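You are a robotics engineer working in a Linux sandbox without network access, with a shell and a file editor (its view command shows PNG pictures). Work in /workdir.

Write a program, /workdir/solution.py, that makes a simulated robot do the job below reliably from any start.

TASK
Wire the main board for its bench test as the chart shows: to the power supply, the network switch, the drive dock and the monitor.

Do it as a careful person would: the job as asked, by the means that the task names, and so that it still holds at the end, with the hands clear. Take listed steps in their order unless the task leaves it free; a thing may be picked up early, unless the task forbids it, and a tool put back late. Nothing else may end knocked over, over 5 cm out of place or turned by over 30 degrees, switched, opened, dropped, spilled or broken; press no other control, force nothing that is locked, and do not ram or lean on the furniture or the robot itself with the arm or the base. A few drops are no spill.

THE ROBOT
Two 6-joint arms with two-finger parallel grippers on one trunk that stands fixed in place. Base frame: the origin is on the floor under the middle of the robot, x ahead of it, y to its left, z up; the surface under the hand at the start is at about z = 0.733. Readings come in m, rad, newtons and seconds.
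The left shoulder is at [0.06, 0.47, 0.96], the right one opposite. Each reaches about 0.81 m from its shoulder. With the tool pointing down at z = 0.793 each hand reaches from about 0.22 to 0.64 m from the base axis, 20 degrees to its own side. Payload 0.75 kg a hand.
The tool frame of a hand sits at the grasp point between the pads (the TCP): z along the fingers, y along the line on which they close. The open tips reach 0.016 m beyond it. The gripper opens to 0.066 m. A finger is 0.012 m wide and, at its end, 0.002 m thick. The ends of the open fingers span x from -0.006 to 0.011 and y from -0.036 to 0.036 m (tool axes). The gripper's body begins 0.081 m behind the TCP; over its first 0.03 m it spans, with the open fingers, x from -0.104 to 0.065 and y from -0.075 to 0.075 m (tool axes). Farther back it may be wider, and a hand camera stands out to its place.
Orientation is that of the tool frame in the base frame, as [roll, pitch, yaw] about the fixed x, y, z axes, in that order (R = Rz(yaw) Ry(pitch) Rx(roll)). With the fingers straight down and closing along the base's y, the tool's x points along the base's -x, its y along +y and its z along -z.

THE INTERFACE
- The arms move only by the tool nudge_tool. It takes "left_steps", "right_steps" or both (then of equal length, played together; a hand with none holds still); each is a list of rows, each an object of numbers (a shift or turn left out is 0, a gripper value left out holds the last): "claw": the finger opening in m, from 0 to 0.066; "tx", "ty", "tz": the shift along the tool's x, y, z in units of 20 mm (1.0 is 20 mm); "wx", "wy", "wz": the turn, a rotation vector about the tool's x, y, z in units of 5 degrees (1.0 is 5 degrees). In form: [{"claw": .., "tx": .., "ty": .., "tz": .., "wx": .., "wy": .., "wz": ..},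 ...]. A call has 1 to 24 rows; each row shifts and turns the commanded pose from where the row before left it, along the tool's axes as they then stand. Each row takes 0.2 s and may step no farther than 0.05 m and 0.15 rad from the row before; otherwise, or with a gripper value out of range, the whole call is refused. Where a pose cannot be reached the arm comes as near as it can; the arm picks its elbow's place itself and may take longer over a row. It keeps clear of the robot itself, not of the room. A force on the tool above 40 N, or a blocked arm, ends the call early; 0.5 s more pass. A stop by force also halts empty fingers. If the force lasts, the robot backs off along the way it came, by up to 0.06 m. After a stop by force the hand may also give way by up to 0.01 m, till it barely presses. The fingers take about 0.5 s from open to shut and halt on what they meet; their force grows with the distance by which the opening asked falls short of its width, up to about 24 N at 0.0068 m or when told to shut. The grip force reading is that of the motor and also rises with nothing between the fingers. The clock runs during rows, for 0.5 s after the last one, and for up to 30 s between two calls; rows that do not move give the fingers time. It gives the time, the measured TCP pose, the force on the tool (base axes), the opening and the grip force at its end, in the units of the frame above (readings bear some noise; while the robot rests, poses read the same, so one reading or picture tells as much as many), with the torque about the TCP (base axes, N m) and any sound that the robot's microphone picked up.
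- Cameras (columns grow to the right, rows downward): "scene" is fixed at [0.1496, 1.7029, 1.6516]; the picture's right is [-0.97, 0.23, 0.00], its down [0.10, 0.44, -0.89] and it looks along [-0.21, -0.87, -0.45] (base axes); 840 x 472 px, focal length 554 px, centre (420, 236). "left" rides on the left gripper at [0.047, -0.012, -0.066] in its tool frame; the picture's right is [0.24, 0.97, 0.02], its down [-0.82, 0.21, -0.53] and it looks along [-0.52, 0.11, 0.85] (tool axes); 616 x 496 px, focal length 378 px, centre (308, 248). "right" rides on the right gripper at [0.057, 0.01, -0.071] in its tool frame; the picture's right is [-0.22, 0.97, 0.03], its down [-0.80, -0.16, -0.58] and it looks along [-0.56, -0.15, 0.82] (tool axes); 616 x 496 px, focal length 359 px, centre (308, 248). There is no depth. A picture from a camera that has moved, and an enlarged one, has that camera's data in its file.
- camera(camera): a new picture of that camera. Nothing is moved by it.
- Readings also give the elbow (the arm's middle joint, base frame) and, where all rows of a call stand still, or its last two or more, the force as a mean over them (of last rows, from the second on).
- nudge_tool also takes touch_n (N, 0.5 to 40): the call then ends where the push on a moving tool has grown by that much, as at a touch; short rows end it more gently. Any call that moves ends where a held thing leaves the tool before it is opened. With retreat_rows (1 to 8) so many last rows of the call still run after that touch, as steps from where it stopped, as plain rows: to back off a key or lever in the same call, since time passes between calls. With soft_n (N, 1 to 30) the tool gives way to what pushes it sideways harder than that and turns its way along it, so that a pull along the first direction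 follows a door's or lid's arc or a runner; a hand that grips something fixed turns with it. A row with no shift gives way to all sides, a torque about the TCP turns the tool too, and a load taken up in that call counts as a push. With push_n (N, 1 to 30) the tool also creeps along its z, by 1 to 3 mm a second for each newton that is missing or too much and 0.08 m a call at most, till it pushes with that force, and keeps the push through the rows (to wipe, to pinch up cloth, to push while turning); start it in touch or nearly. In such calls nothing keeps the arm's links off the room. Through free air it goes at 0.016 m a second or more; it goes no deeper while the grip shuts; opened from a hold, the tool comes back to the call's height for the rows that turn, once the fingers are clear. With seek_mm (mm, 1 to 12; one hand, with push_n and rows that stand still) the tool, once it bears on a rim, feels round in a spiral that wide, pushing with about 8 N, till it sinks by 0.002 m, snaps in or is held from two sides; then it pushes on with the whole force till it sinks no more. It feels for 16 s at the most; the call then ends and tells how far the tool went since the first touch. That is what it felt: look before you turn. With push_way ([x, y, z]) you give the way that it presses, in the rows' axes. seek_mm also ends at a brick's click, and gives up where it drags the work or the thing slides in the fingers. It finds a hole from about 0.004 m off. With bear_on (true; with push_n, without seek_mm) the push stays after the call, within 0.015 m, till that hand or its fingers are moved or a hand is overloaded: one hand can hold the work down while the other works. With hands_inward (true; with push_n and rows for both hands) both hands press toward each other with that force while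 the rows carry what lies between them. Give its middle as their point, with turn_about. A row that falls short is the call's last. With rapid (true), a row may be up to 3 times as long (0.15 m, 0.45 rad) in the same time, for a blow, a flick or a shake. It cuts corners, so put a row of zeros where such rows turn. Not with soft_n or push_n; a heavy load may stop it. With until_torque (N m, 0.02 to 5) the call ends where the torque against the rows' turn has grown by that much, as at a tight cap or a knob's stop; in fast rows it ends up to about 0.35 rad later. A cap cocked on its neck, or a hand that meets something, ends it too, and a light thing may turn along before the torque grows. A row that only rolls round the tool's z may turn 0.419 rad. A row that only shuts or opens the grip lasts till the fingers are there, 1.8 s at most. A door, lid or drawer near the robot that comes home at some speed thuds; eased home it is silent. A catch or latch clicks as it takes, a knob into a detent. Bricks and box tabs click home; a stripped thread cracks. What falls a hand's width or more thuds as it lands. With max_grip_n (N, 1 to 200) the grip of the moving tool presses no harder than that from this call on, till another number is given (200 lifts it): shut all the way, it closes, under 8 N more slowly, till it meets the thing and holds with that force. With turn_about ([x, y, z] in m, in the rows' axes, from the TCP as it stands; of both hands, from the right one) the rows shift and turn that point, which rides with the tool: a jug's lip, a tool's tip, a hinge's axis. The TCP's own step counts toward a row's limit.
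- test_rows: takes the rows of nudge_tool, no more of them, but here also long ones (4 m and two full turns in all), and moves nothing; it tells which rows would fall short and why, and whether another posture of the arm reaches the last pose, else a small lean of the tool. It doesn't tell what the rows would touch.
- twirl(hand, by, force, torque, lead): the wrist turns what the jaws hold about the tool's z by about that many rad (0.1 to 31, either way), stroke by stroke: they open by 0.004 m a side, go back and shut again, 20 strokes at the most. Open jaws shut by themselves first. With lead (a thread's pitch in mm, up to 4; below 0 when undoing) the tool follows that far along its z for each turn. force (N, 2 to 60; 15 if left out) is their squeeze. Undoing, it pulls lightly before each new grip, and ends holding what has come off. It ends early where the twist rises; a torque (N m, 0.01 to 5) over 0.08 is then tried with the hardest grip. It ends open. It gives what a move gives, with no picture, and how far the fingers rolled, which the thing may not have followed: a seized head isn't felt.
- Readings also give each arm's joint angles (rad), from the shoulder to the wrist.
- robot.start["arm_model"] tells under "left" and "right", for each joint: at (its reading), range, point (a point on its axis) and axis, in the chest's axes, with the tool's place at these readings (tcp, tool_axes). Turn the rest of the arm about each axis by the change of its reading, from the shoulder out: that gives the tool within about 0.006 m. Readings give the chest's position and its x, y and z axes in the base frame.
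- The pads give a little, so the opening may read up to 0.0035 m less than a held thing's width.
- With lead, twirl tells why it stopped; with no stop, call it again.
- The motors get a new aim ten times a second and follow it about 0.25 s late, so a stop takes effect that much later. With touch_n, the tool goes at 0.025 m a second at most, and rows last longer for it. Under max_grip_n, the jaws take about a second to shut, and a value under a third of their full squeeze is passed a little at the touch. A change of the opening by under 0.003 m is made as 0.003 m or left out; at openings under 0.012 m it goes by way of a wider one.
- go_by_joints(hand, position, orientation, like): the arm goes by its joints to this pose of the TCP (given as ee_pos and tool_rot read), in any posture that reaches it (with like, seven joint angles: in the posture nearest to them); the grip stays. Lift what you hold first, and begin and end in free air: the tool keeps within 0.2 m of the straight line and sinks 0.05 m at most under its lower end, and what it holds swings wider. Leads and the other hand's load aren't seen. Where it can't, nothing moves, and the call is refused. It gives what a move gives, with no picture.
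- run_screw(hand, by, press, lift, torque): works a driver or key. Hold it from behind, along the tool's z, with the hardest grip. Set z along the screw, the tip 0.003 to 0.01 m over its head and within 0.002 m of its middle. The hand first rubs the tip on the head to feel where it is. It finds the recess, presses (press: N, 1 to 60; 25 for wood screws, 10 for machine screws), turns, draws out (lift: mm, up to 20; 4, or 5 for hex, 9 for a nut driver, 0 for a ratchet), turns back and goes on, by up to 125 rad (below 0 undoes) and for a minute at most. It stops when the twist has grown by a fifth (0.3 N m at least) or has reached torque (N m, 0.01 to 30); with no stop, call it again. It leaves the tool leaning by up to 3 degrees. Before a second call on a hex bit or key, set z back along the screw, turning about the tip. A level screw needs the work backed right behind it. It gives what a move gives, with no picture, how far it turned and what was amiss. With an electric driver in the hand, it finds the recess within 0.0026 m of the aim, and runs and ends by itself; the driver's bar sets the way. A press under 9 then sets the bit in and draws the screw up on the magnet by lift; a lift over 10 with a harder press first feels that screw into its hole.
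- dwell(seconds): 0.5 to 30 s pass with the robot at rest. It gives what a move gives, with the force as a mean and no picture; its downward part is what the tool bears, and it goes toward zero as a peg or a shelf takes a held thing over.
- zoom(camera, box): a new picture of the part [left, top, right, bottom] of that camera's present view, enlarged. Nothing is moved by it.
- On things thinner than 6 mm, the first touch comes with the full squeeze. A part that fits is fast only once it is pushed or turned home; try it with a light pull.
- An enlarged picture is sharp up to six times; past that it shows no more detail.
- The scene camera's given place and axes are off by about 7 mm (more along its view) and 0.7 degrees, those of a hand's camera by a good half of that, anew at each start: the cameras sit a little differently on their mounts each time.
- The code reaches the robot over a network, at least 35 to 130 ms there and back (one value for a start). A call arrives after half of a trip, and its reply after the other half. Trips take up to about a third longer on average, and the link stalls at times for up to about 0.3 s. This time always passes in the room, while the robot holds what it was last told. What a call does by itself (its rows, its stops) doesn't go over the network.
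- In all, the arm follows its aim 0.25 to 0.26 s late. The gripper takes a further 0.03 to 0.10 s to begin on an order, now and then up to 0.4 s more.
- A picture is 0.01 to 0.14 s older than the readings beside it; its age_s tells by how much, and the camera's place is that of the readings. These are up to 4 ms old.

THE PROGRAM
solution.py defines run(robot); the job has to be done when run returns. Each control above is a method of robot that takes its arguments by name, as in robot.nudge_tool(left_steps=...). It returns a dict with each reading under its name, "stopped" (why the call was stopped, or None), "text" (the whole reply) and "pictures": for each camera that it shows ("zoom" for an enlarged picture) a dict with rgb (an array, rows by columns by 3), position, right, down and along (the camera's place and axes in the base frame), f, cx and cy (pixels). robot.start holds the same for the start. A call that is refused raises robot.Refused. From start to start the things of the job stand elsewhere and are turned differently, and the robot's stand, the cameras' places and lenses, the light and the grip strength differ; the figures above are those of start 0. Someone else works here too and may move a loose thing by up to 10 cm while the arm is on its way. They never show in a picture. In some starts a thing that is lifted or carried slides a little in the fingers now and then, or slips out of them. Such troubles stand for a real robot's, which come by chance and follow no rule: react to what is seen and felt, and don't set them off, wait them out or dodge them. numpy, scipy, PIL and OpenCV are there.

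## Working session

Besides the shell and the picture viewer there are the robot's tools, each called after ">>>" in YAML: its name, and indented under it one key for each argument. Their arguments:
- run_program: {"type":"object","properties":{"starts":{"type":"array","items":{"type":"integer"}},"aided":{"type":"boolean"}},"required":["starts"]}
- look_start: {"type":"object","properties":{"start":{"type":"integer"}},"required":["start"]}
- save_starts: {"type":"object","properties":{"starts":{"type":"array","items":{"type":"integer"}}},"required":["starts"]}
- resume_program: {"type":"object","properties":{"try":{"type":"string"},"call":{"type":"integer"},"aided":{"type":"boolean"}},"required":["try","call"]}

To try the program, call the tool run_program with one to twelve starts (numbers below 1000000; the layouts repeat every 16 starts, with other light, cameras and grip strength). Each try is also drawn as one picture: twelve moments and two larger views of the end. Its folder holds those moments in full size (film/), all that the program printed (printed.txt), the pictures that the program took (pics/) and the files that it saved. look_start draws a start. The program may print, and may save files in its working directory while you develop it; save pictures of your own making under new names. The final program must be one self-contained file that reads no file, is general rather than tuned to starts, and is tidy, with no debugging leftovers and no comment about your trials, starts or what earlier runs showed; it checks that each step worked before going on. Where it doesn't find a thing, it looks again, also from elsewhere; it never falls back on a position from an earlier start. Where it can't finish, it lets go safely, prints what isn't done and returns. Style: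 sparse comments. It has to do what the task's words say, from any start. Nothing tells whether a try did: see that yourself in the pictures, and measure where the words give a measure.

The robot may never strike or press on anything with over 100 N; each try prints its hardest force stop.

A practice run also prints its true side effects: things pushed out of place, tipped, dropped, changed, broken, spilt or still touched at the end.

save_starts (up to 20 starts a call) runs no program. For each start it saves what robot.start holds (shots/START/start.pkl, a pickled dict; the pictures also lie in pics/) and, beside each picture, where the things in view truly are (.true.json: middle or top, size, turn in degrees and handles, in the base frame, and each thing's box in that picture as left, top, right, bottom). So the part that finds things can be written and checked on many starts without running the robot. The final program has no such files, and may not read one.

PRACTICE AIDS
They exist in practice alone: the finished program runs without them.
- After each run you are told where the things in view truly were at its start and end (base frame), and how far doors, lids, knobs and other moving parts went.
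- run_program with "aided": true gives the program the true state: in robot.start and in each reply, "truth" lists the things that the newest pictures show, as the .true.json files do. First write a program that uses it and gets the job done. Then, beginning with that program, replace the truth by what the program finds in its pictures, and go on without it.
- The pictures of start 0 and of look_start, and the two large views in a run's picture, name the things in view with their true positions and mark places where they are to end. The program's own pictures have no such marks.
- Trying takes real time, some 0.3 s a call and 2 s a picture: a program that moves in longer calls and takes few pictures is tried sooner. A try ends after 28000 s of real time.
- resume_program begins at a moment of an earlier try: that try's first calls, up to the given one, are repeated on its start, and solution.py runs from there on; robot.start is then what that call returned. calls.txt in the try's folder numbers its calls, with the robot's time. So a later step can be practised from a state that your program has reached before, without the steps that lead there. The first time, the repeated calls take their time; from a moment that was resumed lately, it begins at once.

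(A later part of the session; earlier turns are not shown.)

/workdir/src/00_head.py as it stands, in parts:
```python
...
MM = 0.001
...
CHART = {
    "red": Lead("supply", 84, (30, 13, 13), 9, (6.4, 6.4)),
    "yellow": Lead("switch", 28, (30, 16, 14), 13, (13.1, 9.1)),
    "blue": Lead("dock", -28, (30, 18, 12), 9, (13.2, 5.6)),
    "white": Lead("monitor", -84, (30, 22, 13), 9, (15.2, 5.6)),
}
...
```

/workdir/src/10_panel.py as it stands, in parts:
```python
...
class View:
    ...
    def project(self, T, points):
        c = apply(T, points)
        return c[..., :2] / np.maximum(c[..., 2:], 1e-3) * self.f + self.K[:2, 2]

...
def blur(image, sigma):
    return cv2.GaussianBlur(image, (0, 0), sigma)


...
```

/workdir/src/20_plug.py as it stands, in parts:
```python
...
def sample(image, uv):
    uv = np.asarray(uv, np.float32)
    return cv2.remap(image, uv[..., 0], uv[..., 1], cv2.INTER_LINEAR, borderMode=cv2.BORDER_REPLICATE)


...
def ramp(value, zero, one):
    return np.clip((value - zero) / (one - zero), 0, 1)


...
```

```bash
cd /workdir && cat src/40_bench.py; cat dev/build.sh dev/sub.py dev/s.py dev/r.sh dev/evheld.py dev/mkheld.py
```

```text
# ---------------------------------------------------------------- what stands and lies on the bench

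# Viewpoints of the left hand, mirrored for the right: x, y, z, heading, pitch.
SURVEY = [(0.38, 0.46, 0.93, -42, 22), (0.33, 0.36, 0.93, -7, 10), (0.29, 0.24, 0.92, -7, 34),
          (0.33, 0.20, 0.93, -7, 8), (0.37, 0.16, 0.92, 40, 28), (0.33, 0.05, 0.93, -7, 8),
          (0.36, 0.10, 0.90, -40, 28), (0.30, 0.02, 0.90, -7, 36)]
REST = (0.30, 0.42, 0.99, 0, 0)
Sighting = namedtuple("Sighting", "view name pose weight")


def viewpoint(arm, x, y, z, heading, pitch):
    side = SIDE[arm.hand]
    return frame(tool_turn(side * heading * DEG, pitch * DEG), (x, side * y, z))


class Bench:
    def __init__(self, robot):
        self.arms = [Arm(robot, hand) for hand in SIDE]
        self.arms[0].other, self.arms[1].other = self.arms[::-1]
        self.table, self.scale = 0.733, 1.0
        self.panels, self.tips, self.views, self.sightings = {}, {}, [], []
        self.plugged = set()

    def in_view(self, view, T):
        return scaled(inv(view.pose) @ T, 1 / self.scale)

    def in_room(self, view, T):
        return view.pose @ scaled(T, self.scale)

    def standing(self, T):
        return upright((*T[:2, 3], self.table + SOCKET_Z * MM * self.scale), heading_of(T))

    def socket(self, name, colour):
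        return self.panels[name] @ shift(y=sockets_of(name)[colour] * MM * self.scale)

    def faces(self, view, name):
        T = self.in_view(view, self.panels[name])
        return view.inside(view.project(T, (0, 0, 0))) and T[:3, 0] @ T[:3, 3] > 0.5 * norm(T[:3, 3])

    def find_panels(self, views):
        views = sorted(views, key=lambda view: -view.pose[2, 2])
        for swing in (0, 20, -20, 40, -40):
            for view in views:
                for name in set(PANELS) - set(self.panels):
                    ahead = np.arctan2(view.pose[1, 2], view.pose[0, 2])
                    fit = search_panel(view, name, self.table, [ahead + swing * DEG])
                    if fit:
                        self.panels[name] = self.standing(self.in_room(view, fit[0]))
        for view in views:
            for name, panel in self.panels.items():
                fit = self.faces(view, name) and search_panel(view, name, self.table, [heading_of(panel)])
                if fit:
                    J = view.jacobian(*fit[:2]).reshape(-1, 6)
                    scatter = np.diag([0.0004 + 0.002 * fit[0][2, 3]] * 3 + [0.003] * 3) ** 2
                    weight = np.linalg.inv(np.linalg.cholesky(0.25 ** 2 * np.linalg.inv(J.T @ J) + scatter))
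                    self.sightings.append(Sighting(view, name, fit[0], weight))

    def find_fingers(self, arm, views):
        bright = np.percentile([view.rgb.max(axis=2) for view in views], 80, axis=0).astype(np.float32)
        T, quality = fit_fingers(arm.lens, bright, inv(arm.given_mount), OPEN)
        if quality > 0.6:
            self.tips[arm] = apply(T, FINGERTIP)

    def calibrate(self):
        """Fits the arms' errors, the table's height, the scale and the panels' places to all sightings."""
        names = list(self.panels)
        usual = np.r_[[0.02] * 3, [0.04] * 3, 0.02, [0.005] * 3, [0.007] * 3]

        def misfit(x):
            self.arms[0].errors, self.arms[1].errors = x[:26].reshape(2, 13) * usual
            self.table, self.scale = x[26:28]
            for name, (px, py, heading) in zip(names, x[28:].reshape(-1, 3)):
                self.panels[name] = self.standing(upright((px, py, 0), heading))
            for view in self.views:
                view.pose = view.arm.true_pose(view.q) @ view.arm.mount
            seen = [s.weight @ offset(s.pose, self.in_view(s.view, self.panels[s.name])) for s in self.sightings]
            seen = [e / (1 + (norm(e) / 5) ** 2) ** 0.4 for e in seen]
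            tips = [(apply(arm.mount, tip) - FINGERTIP) / (0.3 * MM) for arm, tip in self.tips.items()]
            return np.concatenate([x[:26], [(self.scale - 1) / 0.1], *tips, *seen])

        places = [(*T[:2, 3], heading_of(T)) for T in self.panels.values()]
        misfit(least_squares(misfit, np.r_[np.zeros(26), self.table, self.scale, np.ravel(places)],
                             x_scale="jac", max_nfev=60, ftol=1e-5).x)

    def survey(self):
        """Looks over the bench with both hands, again from elsewhere if a device is missed."""
        for arm in self.arms:
            arm.jump(viewpoint(arm, *REST))
        for change in ((0, 0, 0, 0, 0), (-0.04, 0.1, 0, 12, 0), (-0.02, 0.05, 0.02, -15, 5)):
            views = []
            for arm in self.arms:
                for spot in SURVEY:
                    arm.move(viewpoint(arm, *np.add(spot, change)), step=0.03)
                    views.append(arm.look())
                self.find_fingers(arm, views[-len(SURVEY):])
                arm.move(viewpoint(arm, *REST), step=0.03)
            self.views += views
            self.find_panels(views)
            if len(self.panels) == len(PANELS):
                self.calibrate()
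                note("survey", self.table / MM, self.scale * 100, Counter(s.view.arm.hand[0] + s.name for s in self.sightings).most_common(), len(self.tips))  #D
                note({name: xyh(T) for name, T in self.panels.items()})  #D
                return True
        return False

    def clearance(self, points):
        """Distance of each point from the nearest device or plugged-in plug; below 0 inside it."""
        gaps = []
        for name, panel in self.panels.items():
            x, y, z = np.moveaxis(apply(inv(panel), points) / (MM * self.scale), -1, 0)
            boxes = [(*box, 0) for box in SOLIDS[name]]
            boxes += [(-48, 0, middle, CHART[colour].body[1] / 2, SOCKET_Z + 7, SOCKET_Z - 7)
                      for colour, middle in sockets_of(name).items() if (name, colour) in self.plugged]
            for front, back, middle, half, top, bottom in boxes:
                d = np.stack([np.maximum(front - x, x - back), abs(y - middle) - half,
                              np.maximum(z + SOCKET_Z - top, bottom - SOCKET_Z - z)])
                gaps.append(np.linalg.norm(np.maximum(d, 0), axis=0) + np.minimum(d.max(axis=0), 0))
        return np.min(gaps, axis=0) * MM * self.scale

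    def in_sight(self, view, points):
        rays = points + np.linspace(0, 0.8, 25)[:, None, None] * (view.pose[:3, 3] - points)
        return self.clearance(rays).min(axis=0, initial=1) > 0

    def mat_colour(self, view):
        spots = np.vstack([apply(panel, [(x, y, 0) for x in np.arange(-0.25, 0, 0.012)
                                         for y in np.linspace(-0.5, 0.5, 12) * PANELS[name].size[1] * MM])
                           for name, panel in self.panels.items()])
        spots[:, 2] = self.table
        uv = view.project(inv(view.pose), spots)
        uv = uv[view.inside(uv) & self.in_sight(view, spots)].astype(int)
        rgb = view.rgb[uv[:, 1], uv[:, 0]] if len(uv) > 30 else view.rgb[:200:4, ::4].reshape(-1, 3)
        return np.median(rgb[rgb.max(axis=1) >= 0.6 * np.percentile(rgb.max(axis=1), 75)], axis=0)

    def loose_plugs(self, views, colour):
        """The plugs of a colour that lie on the table in these views, the surest first, and doubtful ones."""
        s, back = self.scale, max(panel[0, 3] for panel in self.panels.values()) + 0.06
        seen = []
        for view in views:
            if colour not in view.plugs:
                mask = colour_masks(view, self.mat_colour(view))[colour]
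                view.plugs[colour] = lying_plugs(view, scaled(view.pose, 1 / s), self.table / s, colour, mask,
                                                 lambda p: (p[:, 0] * s < back) & self.in_sight(view, p * s))
            seen += [(max(quality - 0.45, 0.01), scaled(T, s)) for T, quality in view.plugs[colour]]
        plugs = []
        for weight, T in sorted(seen, key=lambda item: -item[0]):
            same = [plug for plug in plugs if norm(middle_of(plug[1]) - middle_of(T)) < 0.013]
            if not same:
                plugs.append([weight, T])
            elif T[:3, 0] @ same[0][1][:3, 0] > 0.9:
                same[0][0] += weight
        note(colour, [("%.2f" % w, xyh(T)) for w, T in plugs])  #D
        plugs.sort(key=lambda item: -item[0])
        return [T for weight, T in plugs if weight > 0.12], [T for weight, T in plugs if weight <= 0.12]
#!/bin/bash
# build.sh [experiment]  -> debug build ; build.sh final
cd /workdir
if [ "$1" = final ]; then cat src/*.py | grep -v '#D$' > solution.py
else cat src/*.py $1 dev/debug.py > solution.py; fi
python3 -m py_compile solution.py && wc -l solution.py
def sub(f,a,b):
    f='/workdir/src/'+{0:'00_head',1:'10_panel',2:'20_plug',3:'30_kin',4:'40_bench',5:'50_job'}[f]+'.py'
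    s=open(f).read(); assert s.count(a)==1,(f,a,s.count(a)); open(f,'w').write(s.replace(a,b))
#!/usr/bin/env python3
# one line per attempt
import sys,re
for d in sys.argv[1:]:
    print('##',d); out=[]; cur=None; insp=[]
    def flush():
        global cur
        if cur: print(' '.join(f'{k}:{v}' if k not in('h','plan','end') else str(v) for k,v in cur.items()))
        cur=None
    for l in open(f'/workdir/runs/{d}/notes.txt'):
        l=' '.join(l.split()).replace('[ ','[').replace(' ]',']'); w=l.split()
        if len(w)<2: continue
        k=w[1]
        if k=='=====': flush(); cur={'h':w[0]+' '+'-'.join(w[2:])}
        elif k=='inspect': flush(); insp.append(f'{w[3][0]}{w[2][:2]} {w[4]} {w[5][1:]}')
        elif k in('PLUGGED','cpu') or not w[0].isdigit() or k=='Traceback': flush(); k=='cpu' or print(l[:150])
        elif cur is None:
            if k in('!','found','REFUSED'): print(l[:100])
        elif k=='plan': cur['plan']=w[2][0].upper()+w[6][:-3]+'/'+w[4][:-1]+('>' if 'place' in l else '')
        elif k in('red','yellow','blue','white'): cur['looks']=cur.get('looks',0)+1
        elif k=='line': cur['line']=cur.get('line',0)+1
        elif k in('f','pull'):
            n=int(cur.get(k,'0x').split('x')[0])+1; g=re.findall(r'\[([^\]]*)\]',l)
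            cur[k]=f"{n}x{w[2]}N d{g[1].split()[0]} dev[{' '.join('%.0f'%float(x) for x in g[2].split())}]"
        elif k=='pressing': cur['hold']=w[2][:-3]
        elif k=='found': cur['found']=' '.join(w[3:6])
        elif k=='moved': cur['moved']=cur.get('moved',0)+1
        elif k=='!': cur['!']=cur.get('!','')+l.split('!')[1].replace(' heard:','')[:45]
        elif k in('SETBACK','REFUSED'): cur['end']=cur.get('end','')+f'@{w[0]} '+' '.join(w[1:])[:70]
    flush(); print(' | '.join(insp))
#!/bin/bash
tr -s ' ' < /workdir/runs/$1/notes.txt | sed 's/\[ /[/g; s/ \]/]/g' | awk -v a=$2 -v b=$3 '$1>=a&&$1<=b' | cut -c1-${4:-110}
exec(open('lib.py').read())
os.chdir('/workdir')
if len(sys.argv)>3: exec(open(sys.argv[3]).read())
S=pickle.load(open('dev/held.pkl','rb')); ims=[]; show=eval(sys.argv[2]) if len(sys.argv)>2 else []
for colour in sys.argv[1].split(','):
  Q=[];D=[]
  for i,g in enumerate(S):
    if g['colour']!=colour: continue
    held=g['held']; H=[]; q_=[]
    for j,(k,f,p) in enumerate(g['pics'][:4]):
        v=View(dict(p,rgb=np.array(Image.open(f).convert('RGB'))))
        G=scaled(inv(g['mount'])@held,1/g['scale'])
        T,q=fit_plug(v,colour,G,(4,1,4,.7,8,.7)); held=g['mount']@scaled(T,g['scale']); H.append(held@shift(.009)); q_.append(q)
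        if (i,j) in show:
            uv=v.project(T,plug_outline(v,colour,T)[0]); n=int(np.ptp(uv,axis=0).max()*1.3); x,y=(uv.mean(0)-n/2).astype(int).clip(0); z=380/n
            for im in (v.rgb,np.dstack([plug_field(v,colour,T)*255]*3)):
                im=cv2.resize(im[y:y+n,x:x+n].astype(np.uint8),None,fx=z,fy=z,interpolation=cv2.INTER_CUBIC)
                for u in uv: cv2.circle(im,tuple(((u-(x,y)+.5)*z).astype(int)),1,(0,255,0),-1)
                ims.append(flip(im))
    d=np.array([mmdeg(offset(H[0],h)) for h in H]); Q+=q_; D+=list(d-d.mean(0))
    if show is not None and len(sys.argv[1].split(','))==1: print(i,g['d'],g['pics'][0][0],g['name'],g['pitch'],np.round(q_,2),'x',d[1:,0],'z',d[1:,2],'p',d[1:,4],'first',mmdeg(offset(g['held']@shift(.009),H[0]))[[0,1,2,4]])
  print(colour,len(Q),'q %.2f min %.2f'%(np.mean(Q),min(Q)),'rms',np.sqrt(np.mean(np.square(D),0)))
if ims: grid(ims,4,'v/a.png')
exec(open('lib.py').read())
os.chdir('/workdir')
S=pickle.load(open('dev/held.pkl','rb')) if os.path.exists('dev/held.pkl') else []
for d in sys.argv[1:]:
    R=Replay('runs/'+d); J=Job(R); J.survey()
    for l in open(f'runs/{d}/notes.txt'):
        w=l.split()
        if len(w)<3: continue
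        if w[1]=='=====': colour=w[-1]; name=w[-2]
        if w[1]=='plan':
            arm=J.arms[w[2]=='right']
            g=dict(d=d,colour=colour,name=name,pitch=float(w[6]),scale=J.scale,mount=arm.mount,held=inv(J.grip_on(colour,float(w[6])*DEG)),pics=[]); S.append(g)
        if w[1]=='in' or 'not seen in the fingers' in l:
            k=int(w[0]); p=list(R.calls[k-1][2]['pictures'].values())[0]; g['pics'].append((k,R.files[k],p))
pickle.dump([g for g in S if len(g['pics'])>1],open('dev/held.pkl','wb'))
```

```bash
cd /workdir/dev && cat lib.py | cut -c1-200 && cat debug.py | cut -c1-200 && rm -f ../v/a.png && python3 evheld.py red '[(5,0),(5,2),(6,1),(15,1)]'
```

```text
import glob,pickle,sys,time
for f in sorted(glob.glob('/workdir/src/*.py')): exec(compile(open(f).read(),f,'exec'))
from show import grid,picfiles
np.set_printoptions(precision=3, suppress=True, linewidth=200)
NAMES={'bench power supply':'supply','network switch':'switch','drive dock':'dock','test monitor':'monitor','main board test rig':'board'}
def truth_of(L):
    D={};PL={}
    for e in L:
        T=e[4]
        if isinstance(T,dict): T=T['things']
        for t in T or []:
            if t['name'] in NAMES: D[NAMES[t['name']]]=t
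            if t['name'].endswith('plug'): PL[tuple(t['centre'])]=t
    return D,list(PL.values())
def plot(series,out='v/a.png',W=1400,H=130):
    ims=[]
    for name,curves in series:
        im=np.full((H,W,3),255,np.uint8); curves=[np.asarray(c,float) for c in curves]
        lo=min(c.min() for c in curves); hi=max(c.max() for c in curves)+1e-9
        Y=lambda v:(H-8-(v-lo)/(hi-lo)*(H-16))
        if lo<0<hi: cv2.line(im,(0,int(Y(0))),(W,int(Y(0))),(200,200,200))
        for c,col in zip(curves,[(200,0,0),(0,0,220),(0,150,0),(200,120,0)]):
            pts=np.c_[np.linspace(2,W-2,len(c)),Y(c)].astype(np.int32); cv2.polylines(im,[pts],False,col,1,cv2.LINE_AA)
            for p in pts: cv2.circle(im,tuple(p),2,col,-1)
        cv2.putText(im,f'{name} {lo:.2f}..{hi:.2f}',(5,14),0,.45,(0,0,0)); im[-1]=0
        ims.append(im)
    grid(ims,1,out)
def read_pose(r,h): return frame(Rotation.from_euler('xyz',r[h+'_tool_rot']).as_matrix(),r[h+'_ee_pos'])
from PIL import Image
import os
if 'run' not in globals(): run=None
exec(open('/workdir/dev/debug.py').read())
class Replay:
    offline=True
    class Refused(Exception): pass
    class End(BaseException): pass
    def __init__(s,d,stop=None):
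        s.d=d; s.start,s.calls,s.trace=pickle.load(open(d+'/log.pkl','rb')); s.files=picfiles(d); s.k=0; s.stop=stop or len(s.calls)
    def reply(s,k):
        name,kw,r=s.calls[k]; r=dict(r)
        if 'refused' in r: raise s.Refused(r['refused'])
        r['pictures']={c:dict(p,rgb=np.array(Image.open(s.files[k+1]).convert('RGB'))) for c,p in r.get('pictures',{}).items()}
        return r
    def __getattr__(s,name):
        def call(**kw):
            if s.k>=s.stop or s.calls[s.k][0]!=name: raise s.End(s.k)
            s.k+=1; return s.reply(s.k-1)
        return call
    def truth(s,k):
        for j in range(k-1,-1,-1):
            t=s.calls[j][2].get('truth')
            if t: return t['things'] if isinstance(t,dict) else t
LAY=pickle.load(open('/workdir/dev/lay.pkl','rb'))
def surveyed(d):
    R=Replay(d); B=Bench(R); B.survey(); return R,B
def view_at(R,B,k):
    name,kw,_=R.calls[k-1]; arm=B.arms[kw['camera']=='right']
    return arm.picture(R.reply(k-1),'zoom' if name=='zoom' else kw['camera'])
def flip(im): return np.ascontiguousarray(np.clip(im,0,255).astype(np.uint8)[::-1,::-1])
def joint_log(R,hand):
    """call number, commanded q, actual q, force, number of rows"""
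    arm=Arm(R,hand); cmd=None; out=[]
    for k,(n,kw,r) in enumerate(R.calls):
        if 'refused' in r: continue
        if n=='go_by_joints' and kw['hand']==hand: cmd=frame(Rotation.from_euler('xyz',kw['orientation']).as_matrix(),kw['position'])
        elif n=='nudge_tool' and hand+'_steps' in kw and cmd is not None:
            for row in kw[hand+'_steps']: cmd=moved(cmd,np.array([row.get(a,0) for a in('tx','ty','tz','wx','wy','wz')])*np.repeat([.02,5*DEG],3))
        else: continue
        if r.get('stopped'): cmd=None; continue
        arm.take(r); out.append((k+1,arm.kin.joints(cmd),arm.q,arm.force,len(kw.get(hand+'_steps',[])),np.array(r[hand+'_wrist_torque'])))
    return arm,out

# ======== development only
import pickle, traceback, time
np.set_printoptions(precision=2, suppress=True, linewidth=200)
TRACE = []
NOTES = []
class Tap:
    def __init__(s, robot):
        s.robot = robot; s.start = robot.start; s.Refused = robot.Refused; s.calls = []
    def __getattr__(s, name):
        def call(**kw):
            try:
                r = getattr(s.robot, name)(**kw)
            except s.Refused as e:
                s.calls.append((name, kw, {'refused': str(e)})); note('REFUSED', name, e); raise
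            s.calls.append((name, kw, {k: ({c: {a: b for a, b in p.items() if a != 'rgb'} for c, p in v.items()} if k == 'pictures' else v) for k, v in r.items()}))
            extra = [l for l in r['text'].split('\n') if l.strip() and not l.startswith(('time', 'left_', 'right_', 'chest', 'stops so far')) and 'joints allow' not in l] if name not in ('camera', 'zo
            if extra: note('  !', ' | '.join(extra)[:150])
            return r
        return call
TAP = None
def note(*a):
    NOTES.append('%d ' % (len(TAP.calls) if TAP else 0) + ' '.join('%.2f' % x if isinstance(x, (float, np.floating)) else str(x) for x in a))
def mmdeg(d): return np.r_[d[:3] / MM, d[3:] / DEG].round(1)
def xyh(T): return '(%.0f %.0f %.1f h%.1f)' % (*(T[:3, 3] / MM), heading_of(T) / DEG)
_run = run
def run(robot):
    global TAP
    TAP = Tap(robot); t0 = time.process_time()
    try:
        _run(TAP)
    except Exception:
        note(traceback.format_exc()); print(traceback.format_exc()[-600:])
    finally:
        note('cpu', time.process_time() - t0)
        if type(robot).__name__ != 'Replay':
            pickle.dump((robot.start, TAP.calls, TRACE), open('log.pkl', 'wb'))
            open('notes.txt', 'w').write('\n'.join(NOTES) + '\n')
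0 014_start0 49 supply 25.0 [0.66 0.76 0.66 0.62] x [ 0.7  0.4 -0.5] z [-0.3 -0.1  0.1] p [-0.5 -0.5  0.6] first [-0.   0.2  0.7 -0.6]
5 014_start0 625 board 40.0 [0.46 0.34] x [-3.8] z [0.5] p [2.5] first [-1.9  0.   0.4 -0.6]
6 014_start0 659 board 40.0 [0.51 0.47 0.45 0.52] x [-1.5 -4.3 -5.1] z [0.5 0.9 1.1] p [-0.   2.   2.3] first [-2.3 -0.6  0.5 -1.9]
7 014_start0 743 board 40.0 [0.48 0.3 ] x [-2.2] z [1.3] p [0.1] first [-3.3 -0.1 -0.6  1.5]
10 014_start0 966 board 40.0 [0.44 0.46 0.39] x [-2.1 -6.1] z [0.7 0.9] p [0.4 3.9] first [-1.8 -0.6  2.2 -0.8]
15 014_start1 579 supply 30.0 [0.54 0.74 0.7  0.52] x [ 2.1  1.6 -0.5] z [-0.4 -0.3  0.1] p [-1.9 -1.5  0.6] first [ 0.8  0.   0.8 -0.2]
18 014_start1 913 board 30.0 [0.64 0.64 0.62 0.68] x [-1.3  0.1 -0.5] z [0.7 0.1 0.1] p [ 0.5 -0.1  0.6] first [ 1.4  0.3  0.9 -2. ]
red 23 q 0.55 min 0.30 rms [1.51 0.38 0.34 0.09 0.99 0.49]
```

View /workdir/v/a.png

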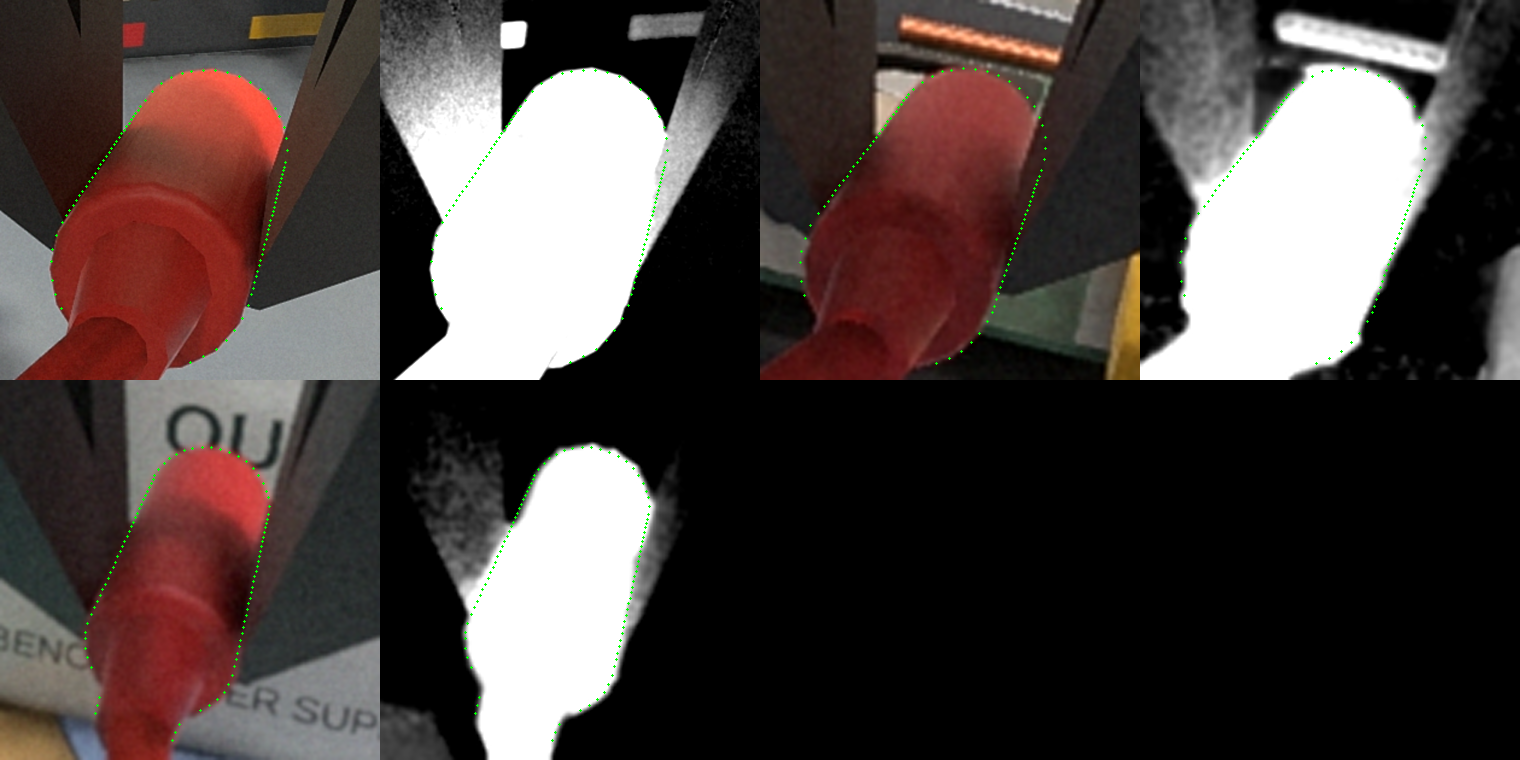

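```bash
cd /workdir/dev && cat > /tmp/p1.py <<'EOF'
_pf=plug_field
import os
A,B,P=[float(x) for x in os.environ.get('AB','0.3 0.7 20').split()]
def plug_field(view, colour, T):
    if colour!='red': return _pf(view,colour,T)
    rgb=blur(view.rgb,0.8)
    tint=rgb[...,0]-rgb[...,1]
    length, _, height = CHART[colour].body
    spots = np.array([[(-x * length, y, height / 2) for x in np.linspace(0.2, 0.85, 8)] for y in (-3, 0, 3)])
    uv = view.project(T, spots * MM)
    own = np.percentile(sample(tint, uv), P)
    return ramp(tint,A*own,B*own).astype(np.float32)
EOF
for ab in "0.3 0.7 20" "0.4 0.9 20" "0.3 0.8 40" "0.2 1.0 30"; do echo $ab; AB="$ab" python3 evheld.py red '[]' /tmp/p1.py | cut -c1-150; done; rm -f ../v/a.png;  AB="0.3 0.8 30" python3 evheld.py red '[(0,0),(0,3),(5,0),(6,1),(15,0),(15,3),(18,0),(18,2)]' /tmp/p1.py >/dev/null
```

```text
0.3 0.7 20
0 014_start0 49 supply 25.0 [0.73 0.83 0.75 0.73] x [-0.1 -0.5 -0.8] z [-0.2  0.   0.2] p [0.7 0.8 1.1] first [ 0.6  0.2  0.6 -1.7]
5 014_start0 625 board 40.0 [0.72 0.62] x [-0.3] z [0.2] p [-0.2] first [ 0.3  0.3  0.2 -2.2]
6 014_start0 659 board 40.0 [0.62 0.63 0.54 0.57] x [-2.4 -0.6 -1.5] z [0.8 0.4 0.5] p [ 0.7 -0.3  0.7] first [ 1.3 -0.1 -0.1 -4.3]
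7 014_start0 743 board 40.0 [0.74 0.63] x [0.7] z [0.2] p [-0.8] first [-1.1  0.1 -0.8 -0.1]
10 014_start0 966 board 40.0 [0.72 0.57 0.54] x [-0.8  1.5] z [ 0.5 -0.3] p [-0.5 -1.4] first [ 4.5 -0.   1.7 -5.6]
15 014_start1 579 supply 30.0 [0.57 0.77 0.67 0.65] x [-1.3 -1.9 -2.6] z [0.2 0.4 0.6] p [2.3 2.6 3.3] first [ 4.1  0.4  0.3 -4.2]
18 014_start1 913 board 30.0 [0.86 0.61 0.78 0.78] x [-1.3  0.5 -0. ] z [ 0.8  0.  -0. ] p [ 0.3 -0.7  0.2] first [ 2.1  0.4  0.7 -2.9]
red 23 q 0.68 min 0.54 rms [0.73 0.15 0.25 0.08 0.64 0.15]
0.4 0.9 20
0 014_start0 49 supply 25.0 [0.69 0.81 0.74 0.69] x [-0.6 -0.9 -1.2] z [-0.1  0.1  0.2] p [1.4 1.5 1.8] first [ 1.1  0.2  0.5 -2.5]
5 014_start0 625 board 40.0 [0.69 0.59] x [-3.] z [0.7] p [1.6] first [ 3.6  0.6 -0.2 -4.5]
6 014_start0 659 board 40.0 [0.54 0.56 0.6  0.64] x [-1.8 -3.1 -3.2] z [0.7 0.9 0.8] p [0.4 1.7 2.2] first [ 2.2 -0.  -0.1 -5.1]
7 014_start0 743 board 40.0 [0.64 0.6 ] x [-1.3] z [0.5] p [0.5] first [ 1.5  0.5 -1.2 -1.7]
10 014_start0 966 board 40.0 [0.68 0.62 0.54] x [0.3 1.9] z [ 0.2 -0.3] p [-1.  -1.8] first [ 4.8  0.1  1.6 -5.9]
15 014_start1 579 supply 30.0 [0.61 0.67 0.65 0.63] x [-1.8 -0.7 -1.9] z [0.4 0.1 0.4] p [2.6 1.1 2.6] first [ 4.1  0.4  0.3 -4.1]
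18 014_start1 913 board 30.0 [0.65 0.68 0.7  0.75] x [-1.   0.4 -0.2] z [0.6 0.1 0. ] p [ 0.6 -0.7  0.4] first [ 2.7  0.4  0.6 -3.6]
red 23 q 0.65 min 0.54 rms [0.9  0.15 0.25 0.09 0.78 0.16]
0.3 0.8 40
0 014_start0 49 supply 25.0 [0.72 0.82 0.74 0.7 ] x [-0.1 -0.4 -0.7] z [-0.2  0.   0.1] p [0.7 0.7 1. ] first [ 0.6  0.2  0.6 -1.7]
5 014_start0 625 board 40.0 [0.62 0.67] x [-2.2] z [0.5] p [1.2] first [ 2.2  0.6 -0.  -3.5]
6 014_start0 659 board 40.0 [0.59 0.64 0.63 0.66] x [-1.  -1.3 -1.2] z [0.4 0.3 0.3] p [-0.1  0.4  0.7] first [-0.2 -0.4  0.2 -3.5]
7 014_start0 743 board 40.0 [0.72 0.6 ] x [0.4] z [0.2] p [-0.5] first [-0.9  0.2 -0.9 -0.2]
10 014_start0 966 board 40.0 [0.55 0.59 0.55] x [-1.4  0.3] z [ 0.4 -0.1] p [ 0.6 -0.2] first [ 5.  -0.   1.7 -6.4]
15 014_start1 579 supply 30.0 [0.59 0.7  0.62 0.63] x [-2.  -1.8 -2.1] z [0.5 0.4 0.5] p [2.9 2.5 2.9] first [ 4.2  0.4  0.3 -4.2]
18 014_start1 913 board 30.0 [0.6  0.64 0.64 0.68] x [0.2 1.5 0.5] z [ 0.3 -0.1 -0.1] p [-0.2 -2.  -0.5] first [ 1.9  0.3  0.8 -2.6]
red 23 q 0.65 min 0.55 rms [0.65 0.13 0.17 0.1  0.67 0.15]
0.2 1.0 30
0 014_start0 49 supply 25.0 [0.67 0.78 0.73 0.68] x [ 0.2  0.1 -0.2] z [-0.2 -0.1  0. ] p [ 0.2 -0.   0.2] first [ 0.1  0.2  0.7 -0.9]
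5 014_start0 625 board 40.0 [0.64 0.72] x [-0.] z [0.1] p [-0.3] first [-0.7  0.2  0.3 -1.5]
6 014_start0 659 board 40.0 [0.58 0.62 0.58 0.63] x [-0.3 -0.2 -0.4] z [0.2 0.1 0.1] p [-0.6 -0.3 -0. ] first [-1.4 -0.6  0.4 -2.6]
7 014_start0 743 board 40.0 [0.65 0.65] x [0.5] z [0.1] p [-0.5] first [-1.3  0.1 -0.8  0. ]
10 014_start0 966 board 40.0 [0.54 0.66 0.53] x [-1.6 -2. ] z [0.4 0.3] p [0.7 1.5] first [ 2.8 -0.3  1.9 -4.6]
15 014_start1 579 supply 30.0 [0.58 0.67 0.58 0.58] x [-1.5 -1.3 -1.8] z [0.3 0.2 0.4] p [2.2 1.9 2.4] first [ 3.1  0.3  0.4 -2.9]
18 014_start1 913 board 30.0 [0.55 0.6  0.56 0.6 ] x [0.3 1.7 0.9] z [ 0.3 -0.2 -0.2] p [-1.1 -2.  -0.9] first [ 1.2  0.2  0.9 -1.9]
red 23 q 0.63 min 0.53 rms [0.52 0.11 0.13 0.1  0.56 0.21]
```

View /workdir/v/a.png

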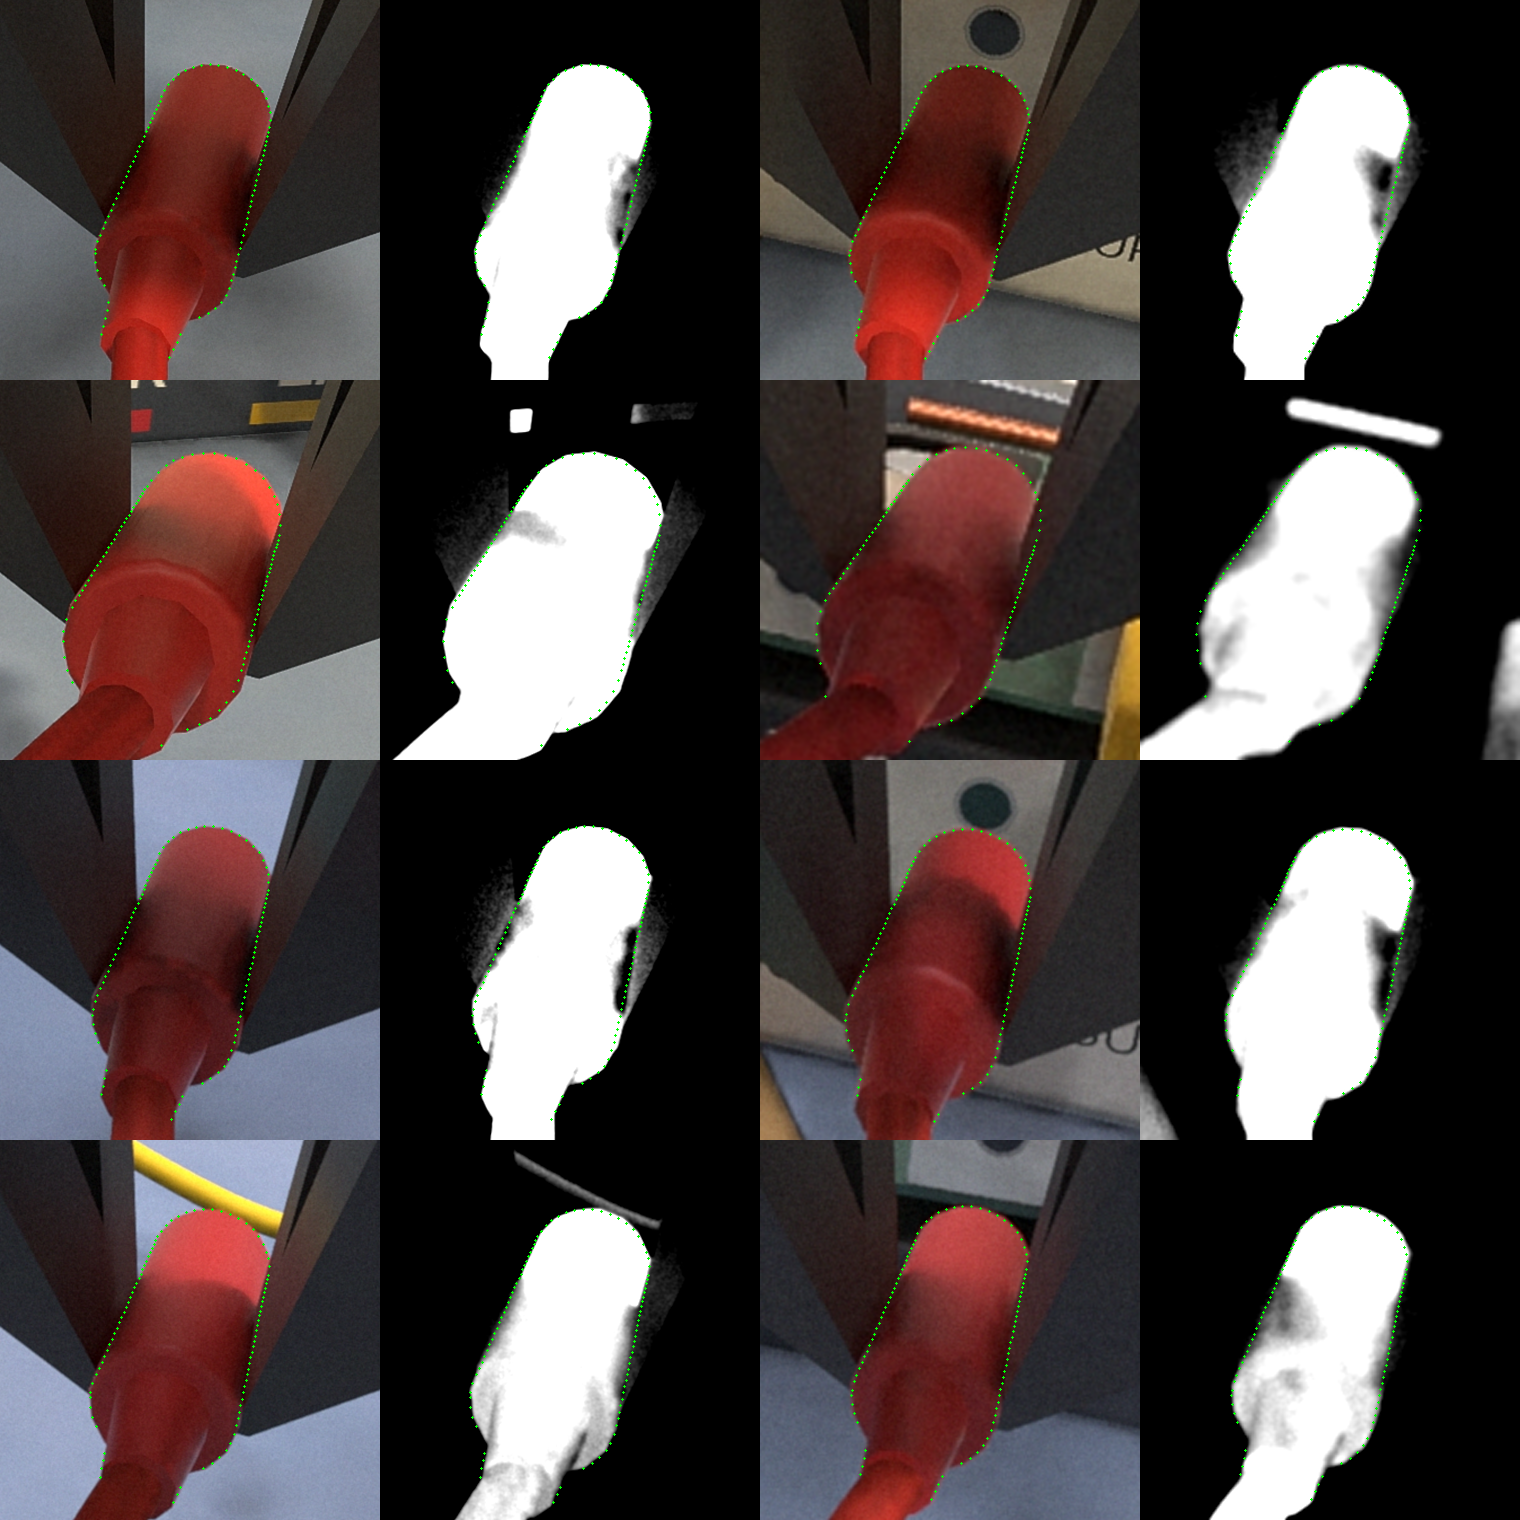

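```bash
cd /workdir && python3 dev/s.py 014_start0 014_start1 | cut -c1-170; grep -h survey runs/014_start*/notes.txt | cut -c1-40; grep -h "width" runs/014_start*/notes.txt | tr -s ' ' | cut -d' ' -f1,3 | tr '\n' ';'; python3 - <<'EOF'
import json,glob
for s in (0,1):
    for f in glob.glob(f'/workdir/shots/{s}/pics/*scene.true.json')+glob.glob(f'/workdir/shots/{s}/*scene.true.json'):
        T=json.load(open(f)); T=T['things'] if isinstance(T,dict) else T
        for t in T:
            if 'plug' in t['name'] or 'board' in t['name']: print(s,t['name'],t.get('size'),t.get('centre'))
EOF
```

```text
## 014_start0
36 supply-red looks:1 L25/0.8 line:3 f:22x11N d0.5 dev[63 -9 3] !: snap pull:9x5N d0.3 dev[34 -2 0]
133 monitor-white looks:1 R20/0.0 line:3 f:10x12N d0.4 dev[3 1 -0] !: snap
189 switch-yellow looks:1 L30/0.9 line:8 f:18x21N d-0.8 dev[14 -4 -1] !: snap
268 clear-board-blue looks:1 L20/2.4>
294 board-yellow looks:1 L25/7.9>
322 board-yellow looks:1 R20/1.4 hold:18 line:9 f:15x20N d-1.5 dev[1 1 0] !: snap
426 clear-dock-blue looks:1 R20/3.1>
451 board-blue looks:1 R20/0.0 hold:18 line:4 f:17x19N d-0.3 dev[16 4 6] !: snap
539 board-red looks:1 L20/7.4>
574 board-red !: thud looks:1 L20/11.7>
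608 board-red !: thud looks:1 L40/7.9 @639 SETBACK the plug is not seen in the fingers
644 board-red looks:1 L40/7.3 hold:18 line:14 @719 SETBACK the plug could not be lined up
728 board-red looks:1 L40/5.3 @755 SETBACK the plug is not seen in the fingers
760 clear-board-white looks:1 R15/2.8>
788 dock-blue looks:1 R20/0.0 line:4 f:11x14N d-0.1 dev[14 16 -8] !: snap
850 board-white looks:1 R15/0.1 hold:19 line:4 f:8x11N d0.1 dev[16 4 6] !: snap
952 board-red looks:1 L40/7.1 hold:19 @1000 SETBACK the plug is not seen in the fingers
1008 board-red looks:1 L40/5.1 @1021 SETBACK the plug is not seen in the fingers
1052 board-red looks:1 L40/5.1 @1064 SETBACK the plug is not seen in the fingers
1069 board-red looks:1 L40/5.1 @1084 SETBACK the plug is not seen in the fingers
1115 PLUGGED 7 dict_values([1, 1, 1, 2, 1, 9, 1, 1])
wmo 0.99 0.2 | bdo 0.94 0.3 | wbo 1.00 -0. | bbo 0.99 0.2 | ybo 0.96 -0.5 | ysw 1.00 -0.1 | rsu 1.00 0.1 | wmo 0.97 0.2 | bdo 0.97 0.3 | wbo 1.00 0.1 | bbo 1.00 0. | ybo 
## 014_start1
36 board-yellow looks:1 R35/2.3 line:10 f:35x28N d-0.5 dev[19 8 -2] !: snap
152 board-blue looks:1 R25/0.2 hold:18 line:31 moved:8 f:16x11N d-8. dev[19 7 -2] @290 SETBACK the plug could not be lined up
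298 board-blue looks:1 R25/0.2 hold:18 line:9 f:26x11N d-7.6 dev[20 8 -2] @410 SETBACK the plug met the rim of its socket
418 board-blue looks:1 R25/0.3 hold:18 line:22 moved:3 f:26x11N d-8.2 dev[19 8 -2] @555 SETBACK the plug met the rim of its socket
563 supply-red looks:1 L30/0.4 line:3 f:46x11N d0.2 dev[63 -54 27] !: snap pull:14x7N d-0.1 dev[32 -32 15]
750 monitor-white looks:1 R25/1.7 line:4 f:14x15N d0.4 dev[18 2 0] !: snap
815 switch-yellow looks:1 L25/0.1 line:3 f:22x21N d-0.3 dev[30 -23 11] !: snap
899 board-red looks:1 L30/1.0 hold:18 line:5 f:11x14N d1.1 dev[20 6 -2] !: snap
1002 board-blue looks:1 R25/0.2 hold:19 line:15 f:24x11N d-8. dev[19 8 -2] moved:1 @1122 SETBACK the plug met the rim of its socket
1131 board-blue looks:1 R25/0.2 hold:19 line:9 f:38x16N d-7.9 dev[19 7 -2] @1268 SETBACK the plug met the rim of its socket
1276 clear-board-white looks:1 R20/2.4>
1302 dock-blue looks:1 R20/0.0 line:4 f:16x23N d0.3 dev[5 4 0] !: snap
1370 clear-board-blue looks:1 R20/0.2>
1392 clear-board-blue looks:1 R20/0.1>
1414 clear-board-blue looks:1 R20/0.1>
1436 board-white looks:1 R20/0.0 hold:18 line:16 f:25x11N d-7.7 dev[19 7 -2] @1568 SETBACK the plug met the rim of its socket
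1577 board-white looks:1 R20/0.0 hold:18 line:20 f:22x10N d-7.9 dev[20 8 -2] @1709 SETBACK the plug met the rim of its socket
1718 board-white looks:1 R20/0.0 hold:19 line:12 f:24x11N d-7.7 dev[19 8 -2] @1839 SETBACK the plug met the rim of its socket
1847 board-white looks:1 R20/0.0 hold:18 line:3 f:19x19N d0.5 dev[30 8 4] !: snap
1968 board-blue looks:1 R25/0.2 hold:19 line:22 f:16x11N d-7.9 dev[29 7 4] moved:4 @2087 SETBACK the plug could not be lined up
2095 board-blue looks:1 R25/0.2 hold:18 line:14 moved:5 @2162 SETBACK the plug could not be lined up
2194 board-blue looks:1 R25/0.2 hold:19 line:21 f:22x11N d-8.2 dev[29 7 4] moved:5 @2321 SETBACK the plug met the rim of its socket
2330 board-blue looks:1 R25/0.2 hold:18 line:9 f:23x12N d-7.8 dev[29 7 4] @2433 SETBACK the plug met the rim of its socket
2467 PLUGGED 7 dict_values([1, 9, 1, 1, 1, 1, 1, 4])
wmo 0.97 -0.2 | bdo 0.82 -0.7 | wbo 0.99 -0.2 | ybo 0.97 -0.1 | rbo 0.93 -0.3 | ysw 1.00 -0.3 | rsu 0.98 -0.4 | wmo 0.97 -0.2 | bdo 0.84 -0.7 | wbo 1.00 -0.2 | ybo 0.95 -
36 survey 735.27 97.61 [('rboard', 4), (
36 survey 736.33 93.92 [('rdock', 5), ('
47 -1.39;149 -1.17;203 -1.02;281 -0.97;306 -1.02;334 -1.02;438 -0.97;463 -0.97;553 -1.39;585 -1.39;623 -1.49;657 -1.19;741 -1.39;775 -1.17;799 -0.97;862 -1.17;964 -1.19;1019 -1.49;1062 -1.49;1082 -1.39;47 -1.13;164 -1.01;311 -1.01;429 -1.01;577 -1.31;763 -1.06;830 -1.13;911 -1.51;1014 -1.01;1145 -1.01;1288 -1.06;1315 -1.01;1382 -1.01;1403 -1.01;1425 -1.01;1449 -1.06;1588 -1.06;1730 -1.06;1859 -1.06;1980 -1.01;2108 -1.01;2205 -1.01;2342 -1.01;0 red plug [0.013, 0.013, 0.048] [0.397, 0.229, 0.74]
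0 red plug [0.013, 0.013, 0.048] [0.442, 0.159, 0.74]
0 yellow plug [0.016, 0.014, 0.052] [0.519, 0.085, 0.74]
0 yellow plug [0.016, 0.014, 0.052] [0.496, 0.054, 0.74]
0 blue plug [0.018, 0.012, 0.048] [0.414, -0.027, 0.74]
0 blue plug [0.018, 0.012, 0.048] [0.407, -0.128, 0.739]
0 white plug [0.021, 0.013, 0.048] [0.494, -0.302, 0.74]
0 white plug [0.021, 0.013, 0.048] [0.457, -0.39, 0.74]
0 main board test rig [0.234, 0.127, 0.054] [0.588, -0.082, 0.76]
1 red plug [0.012, 0.012, 0.046] [0.382, 0.298, 0.741]
1 red plug [0.012, 0.012, 0.046] [0.399, 0.21, 0.741]
1 yellow plug [0.015, 0.013, 0.05] [0.479, 0.12, 0.741]
1 yellow plug [0.015, 0.013, 0.05] [0.42, 0.012, 0.741]
1 blue plug [0.017, 0.011, 0.046] [0.382, -0.047, 0.74]
1 blue plug [0.017, 0.011, 0.046] [0.402, -0.116, 0.74]
1 white plug [0.021, 0.012, 0.046] [0.455, -0.277, 0.741]
1 white plug [0.021, 0.012, 0.046] [0.397, -0.351, 0.741]
1 main board test rig [0.225, 0.122, 0.053] [0.582, -0.062, 0.761]
```

```bash
cd /workdir/dev && cat > /tmp/p1.py <<'EOF'
_pf=plug_field; _po=plug_outline
import os
A,B,P,C,CUT=[float(x) for x in os.environ.get('AB','0.3 0.7 20').split()]
def plug_field(view, colour, T):
    if colour!='red' or A<0: return _pf(view,colour,T)
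    rgb=np.log(blur(view.rgb,0.8)+C)
    tint=rgb[...,0]-rgb[...,1]
    length, _, height = CHART[colour].body
    spots = np.array([[(-x * length, y, height / 2) for x in np.linspace(0.2, 0.85, 8)] for y in (-3, 0, 3)])
    uv = view.project(T, spots * MM)
    own = np.percentile(sample(tint, uv), P)
    return ramp(tint,A*own,B*own).astype(np.float32)
def plug_outline(view,colour,T):
    p,n=_po(view,colour,T)
    k=abs(p[:,0]/MM+17)>CUT
    return p[k],n[k]
EOF
cat > /tmp/ev.py <<'EOF'
import sys,re,numpy as np
out=[]
for l in sys.stdin:
    g=[np.array(x.split(),float) for x in re.findall(r'\[([^\]]*)\]',l)]
    if len(g)==5: out.append(l.split()[0]+':'+','.join('%.1f'%v for v in np.r_[0,g[1]]+g[4][0]))
    else: print('   ',' '.join(out)); print('   ',l.strip())
EOF
for ab in "-1 0 0 0 8" "0.2 1.0 30 1000 8" "0.3 0.8 30 1000 8" "0.3 0.9 30 100 8" "0.3 0.9 30 100 0" "0.4 1.0 30 50 0" "0.4 1.0 30 50 8" "0.2 0.8 30 100 8"; do echo $ab; AB="$ab" python3 evheld.py red '[]' /tmp/p1.py | python3 /tmp/ev.py; done
```

```text
-1 0 0 0 8
    0:0.3,0.6,0.4,-0.2 5:-0.7,-0.9 6:-0.9,-1.3,-1.6,-1.9 7:-1.4,-2.3 10:0.5,-0.2,-3.6 15:0.6,1.2,1.5,1.1 18:1.1,-0.2,0.6,0.0
    red 23 q 0.75 min 0.54 rms [0.73 0.13 0.18 0.07 0.74 0.23]
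0.2 1.0 30 1000 8
    0:0.3,0.6,0.4,0.0 5:-0.7,-0.8 6:-0.9,-1.1,-1.6,-1.8 7:-1.3,-1.1 10:1.9,1.3,0.7 15:2.1,1.2,1.0,0.9 18:1.0,0.1,0.6,0.1
    red 23 q 0.80 min 0.65 rms [0.36 0.1  0.13 0.08 0.41 0.18]
0.3 0.8 30 1000 8
    0:0.3,0.6,0.4,0.0 5:-0.6,-0.6 6:-0.9,-0.8,-1.6,-1.8 7:-1.3,-0.9 10:1.4,1.4,0.7 15:2.1,1.1,1.0,1.0 18:1.2,-0.1,0.8,0.1
    red 23 q 0.80 min 0.61 rms [0.38 0.08 0.14 0.1  0.44 0.17]
0.3 0.9 30 100 8
    0:0.3,0.7,0.4,0.0 5:-0.6,-0.7 6:-0.9,-1.1,-1.5,-1.9 7:-1.3,-1.1 10:1.5,1.2,0.7 15:2.1,1.1,1.7,1.0 18:1.4,0.5,0.9,0.2
    red 23 q 0.81 min 0.63 rms [0.35 0.09 0.12 0.08 0.4  0.19]
0.3 0.9 30 100 0
    0:0.7,0.6,0.3,-0.1 5:0.0,-0.4 6:-0.3,-1.7,-1.5,-1.8 7:-1.0,-0.8 10:4.4,2.7,4.7 15:4.2,3.1,3.4,2.3 18:2.2,1.8,2.9,2.4
    red 23 q 0.70 min 0.57 rms [0.54 0.13 0.18 0.07 0.51 0.19]
0.4 1.0 30 50 0
    0:1.2,0.8,0.4,-0.1 5:-0.1,-0.4 6:-0.2,-1.6,-1.3,-1.7 7:-0.9,-0.7 10:4.1,2.1,3.4 15:4.4,3.3,3.7,3.2 18:2.4,2.0,2.8,2.6
    red 23 q 0.72 min 0.58 rms [0.5  0.14 0.16 0.09 0.48 0.19]
0.4 1.0 30 50 8
    0:0.5,0.8,0.4,0.0 5:-0.4,-0.5 6:-0.8,-1.0,-1.5,-1.9 7:-1.3,-1.2 10:1.3,1.1,0.7 15:2.5,1.5,2.9,2.3 18:2.0,1.6,1.8,0.8
    red 23 q 0.80 min 0.71 rms [0.37 0.09 0.12 0.07 0.46 0.18]
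0.2 0.8 30 100 8
    0:0.3,0.6,0.4,0.0 5:-0.5,-0.6 6:-0.9,-1.0,-1.6,-1.9 7:-1.3,-1.2 10:1.0,1.2,0.6 15:1.5,1.1,1.1,1.0 18:0.9,-0.1,0.8,0.1
    red 23 q 0.80 min 0.63 rms [0.29 0.09 0.12 0.09 0.34 0.18]
```

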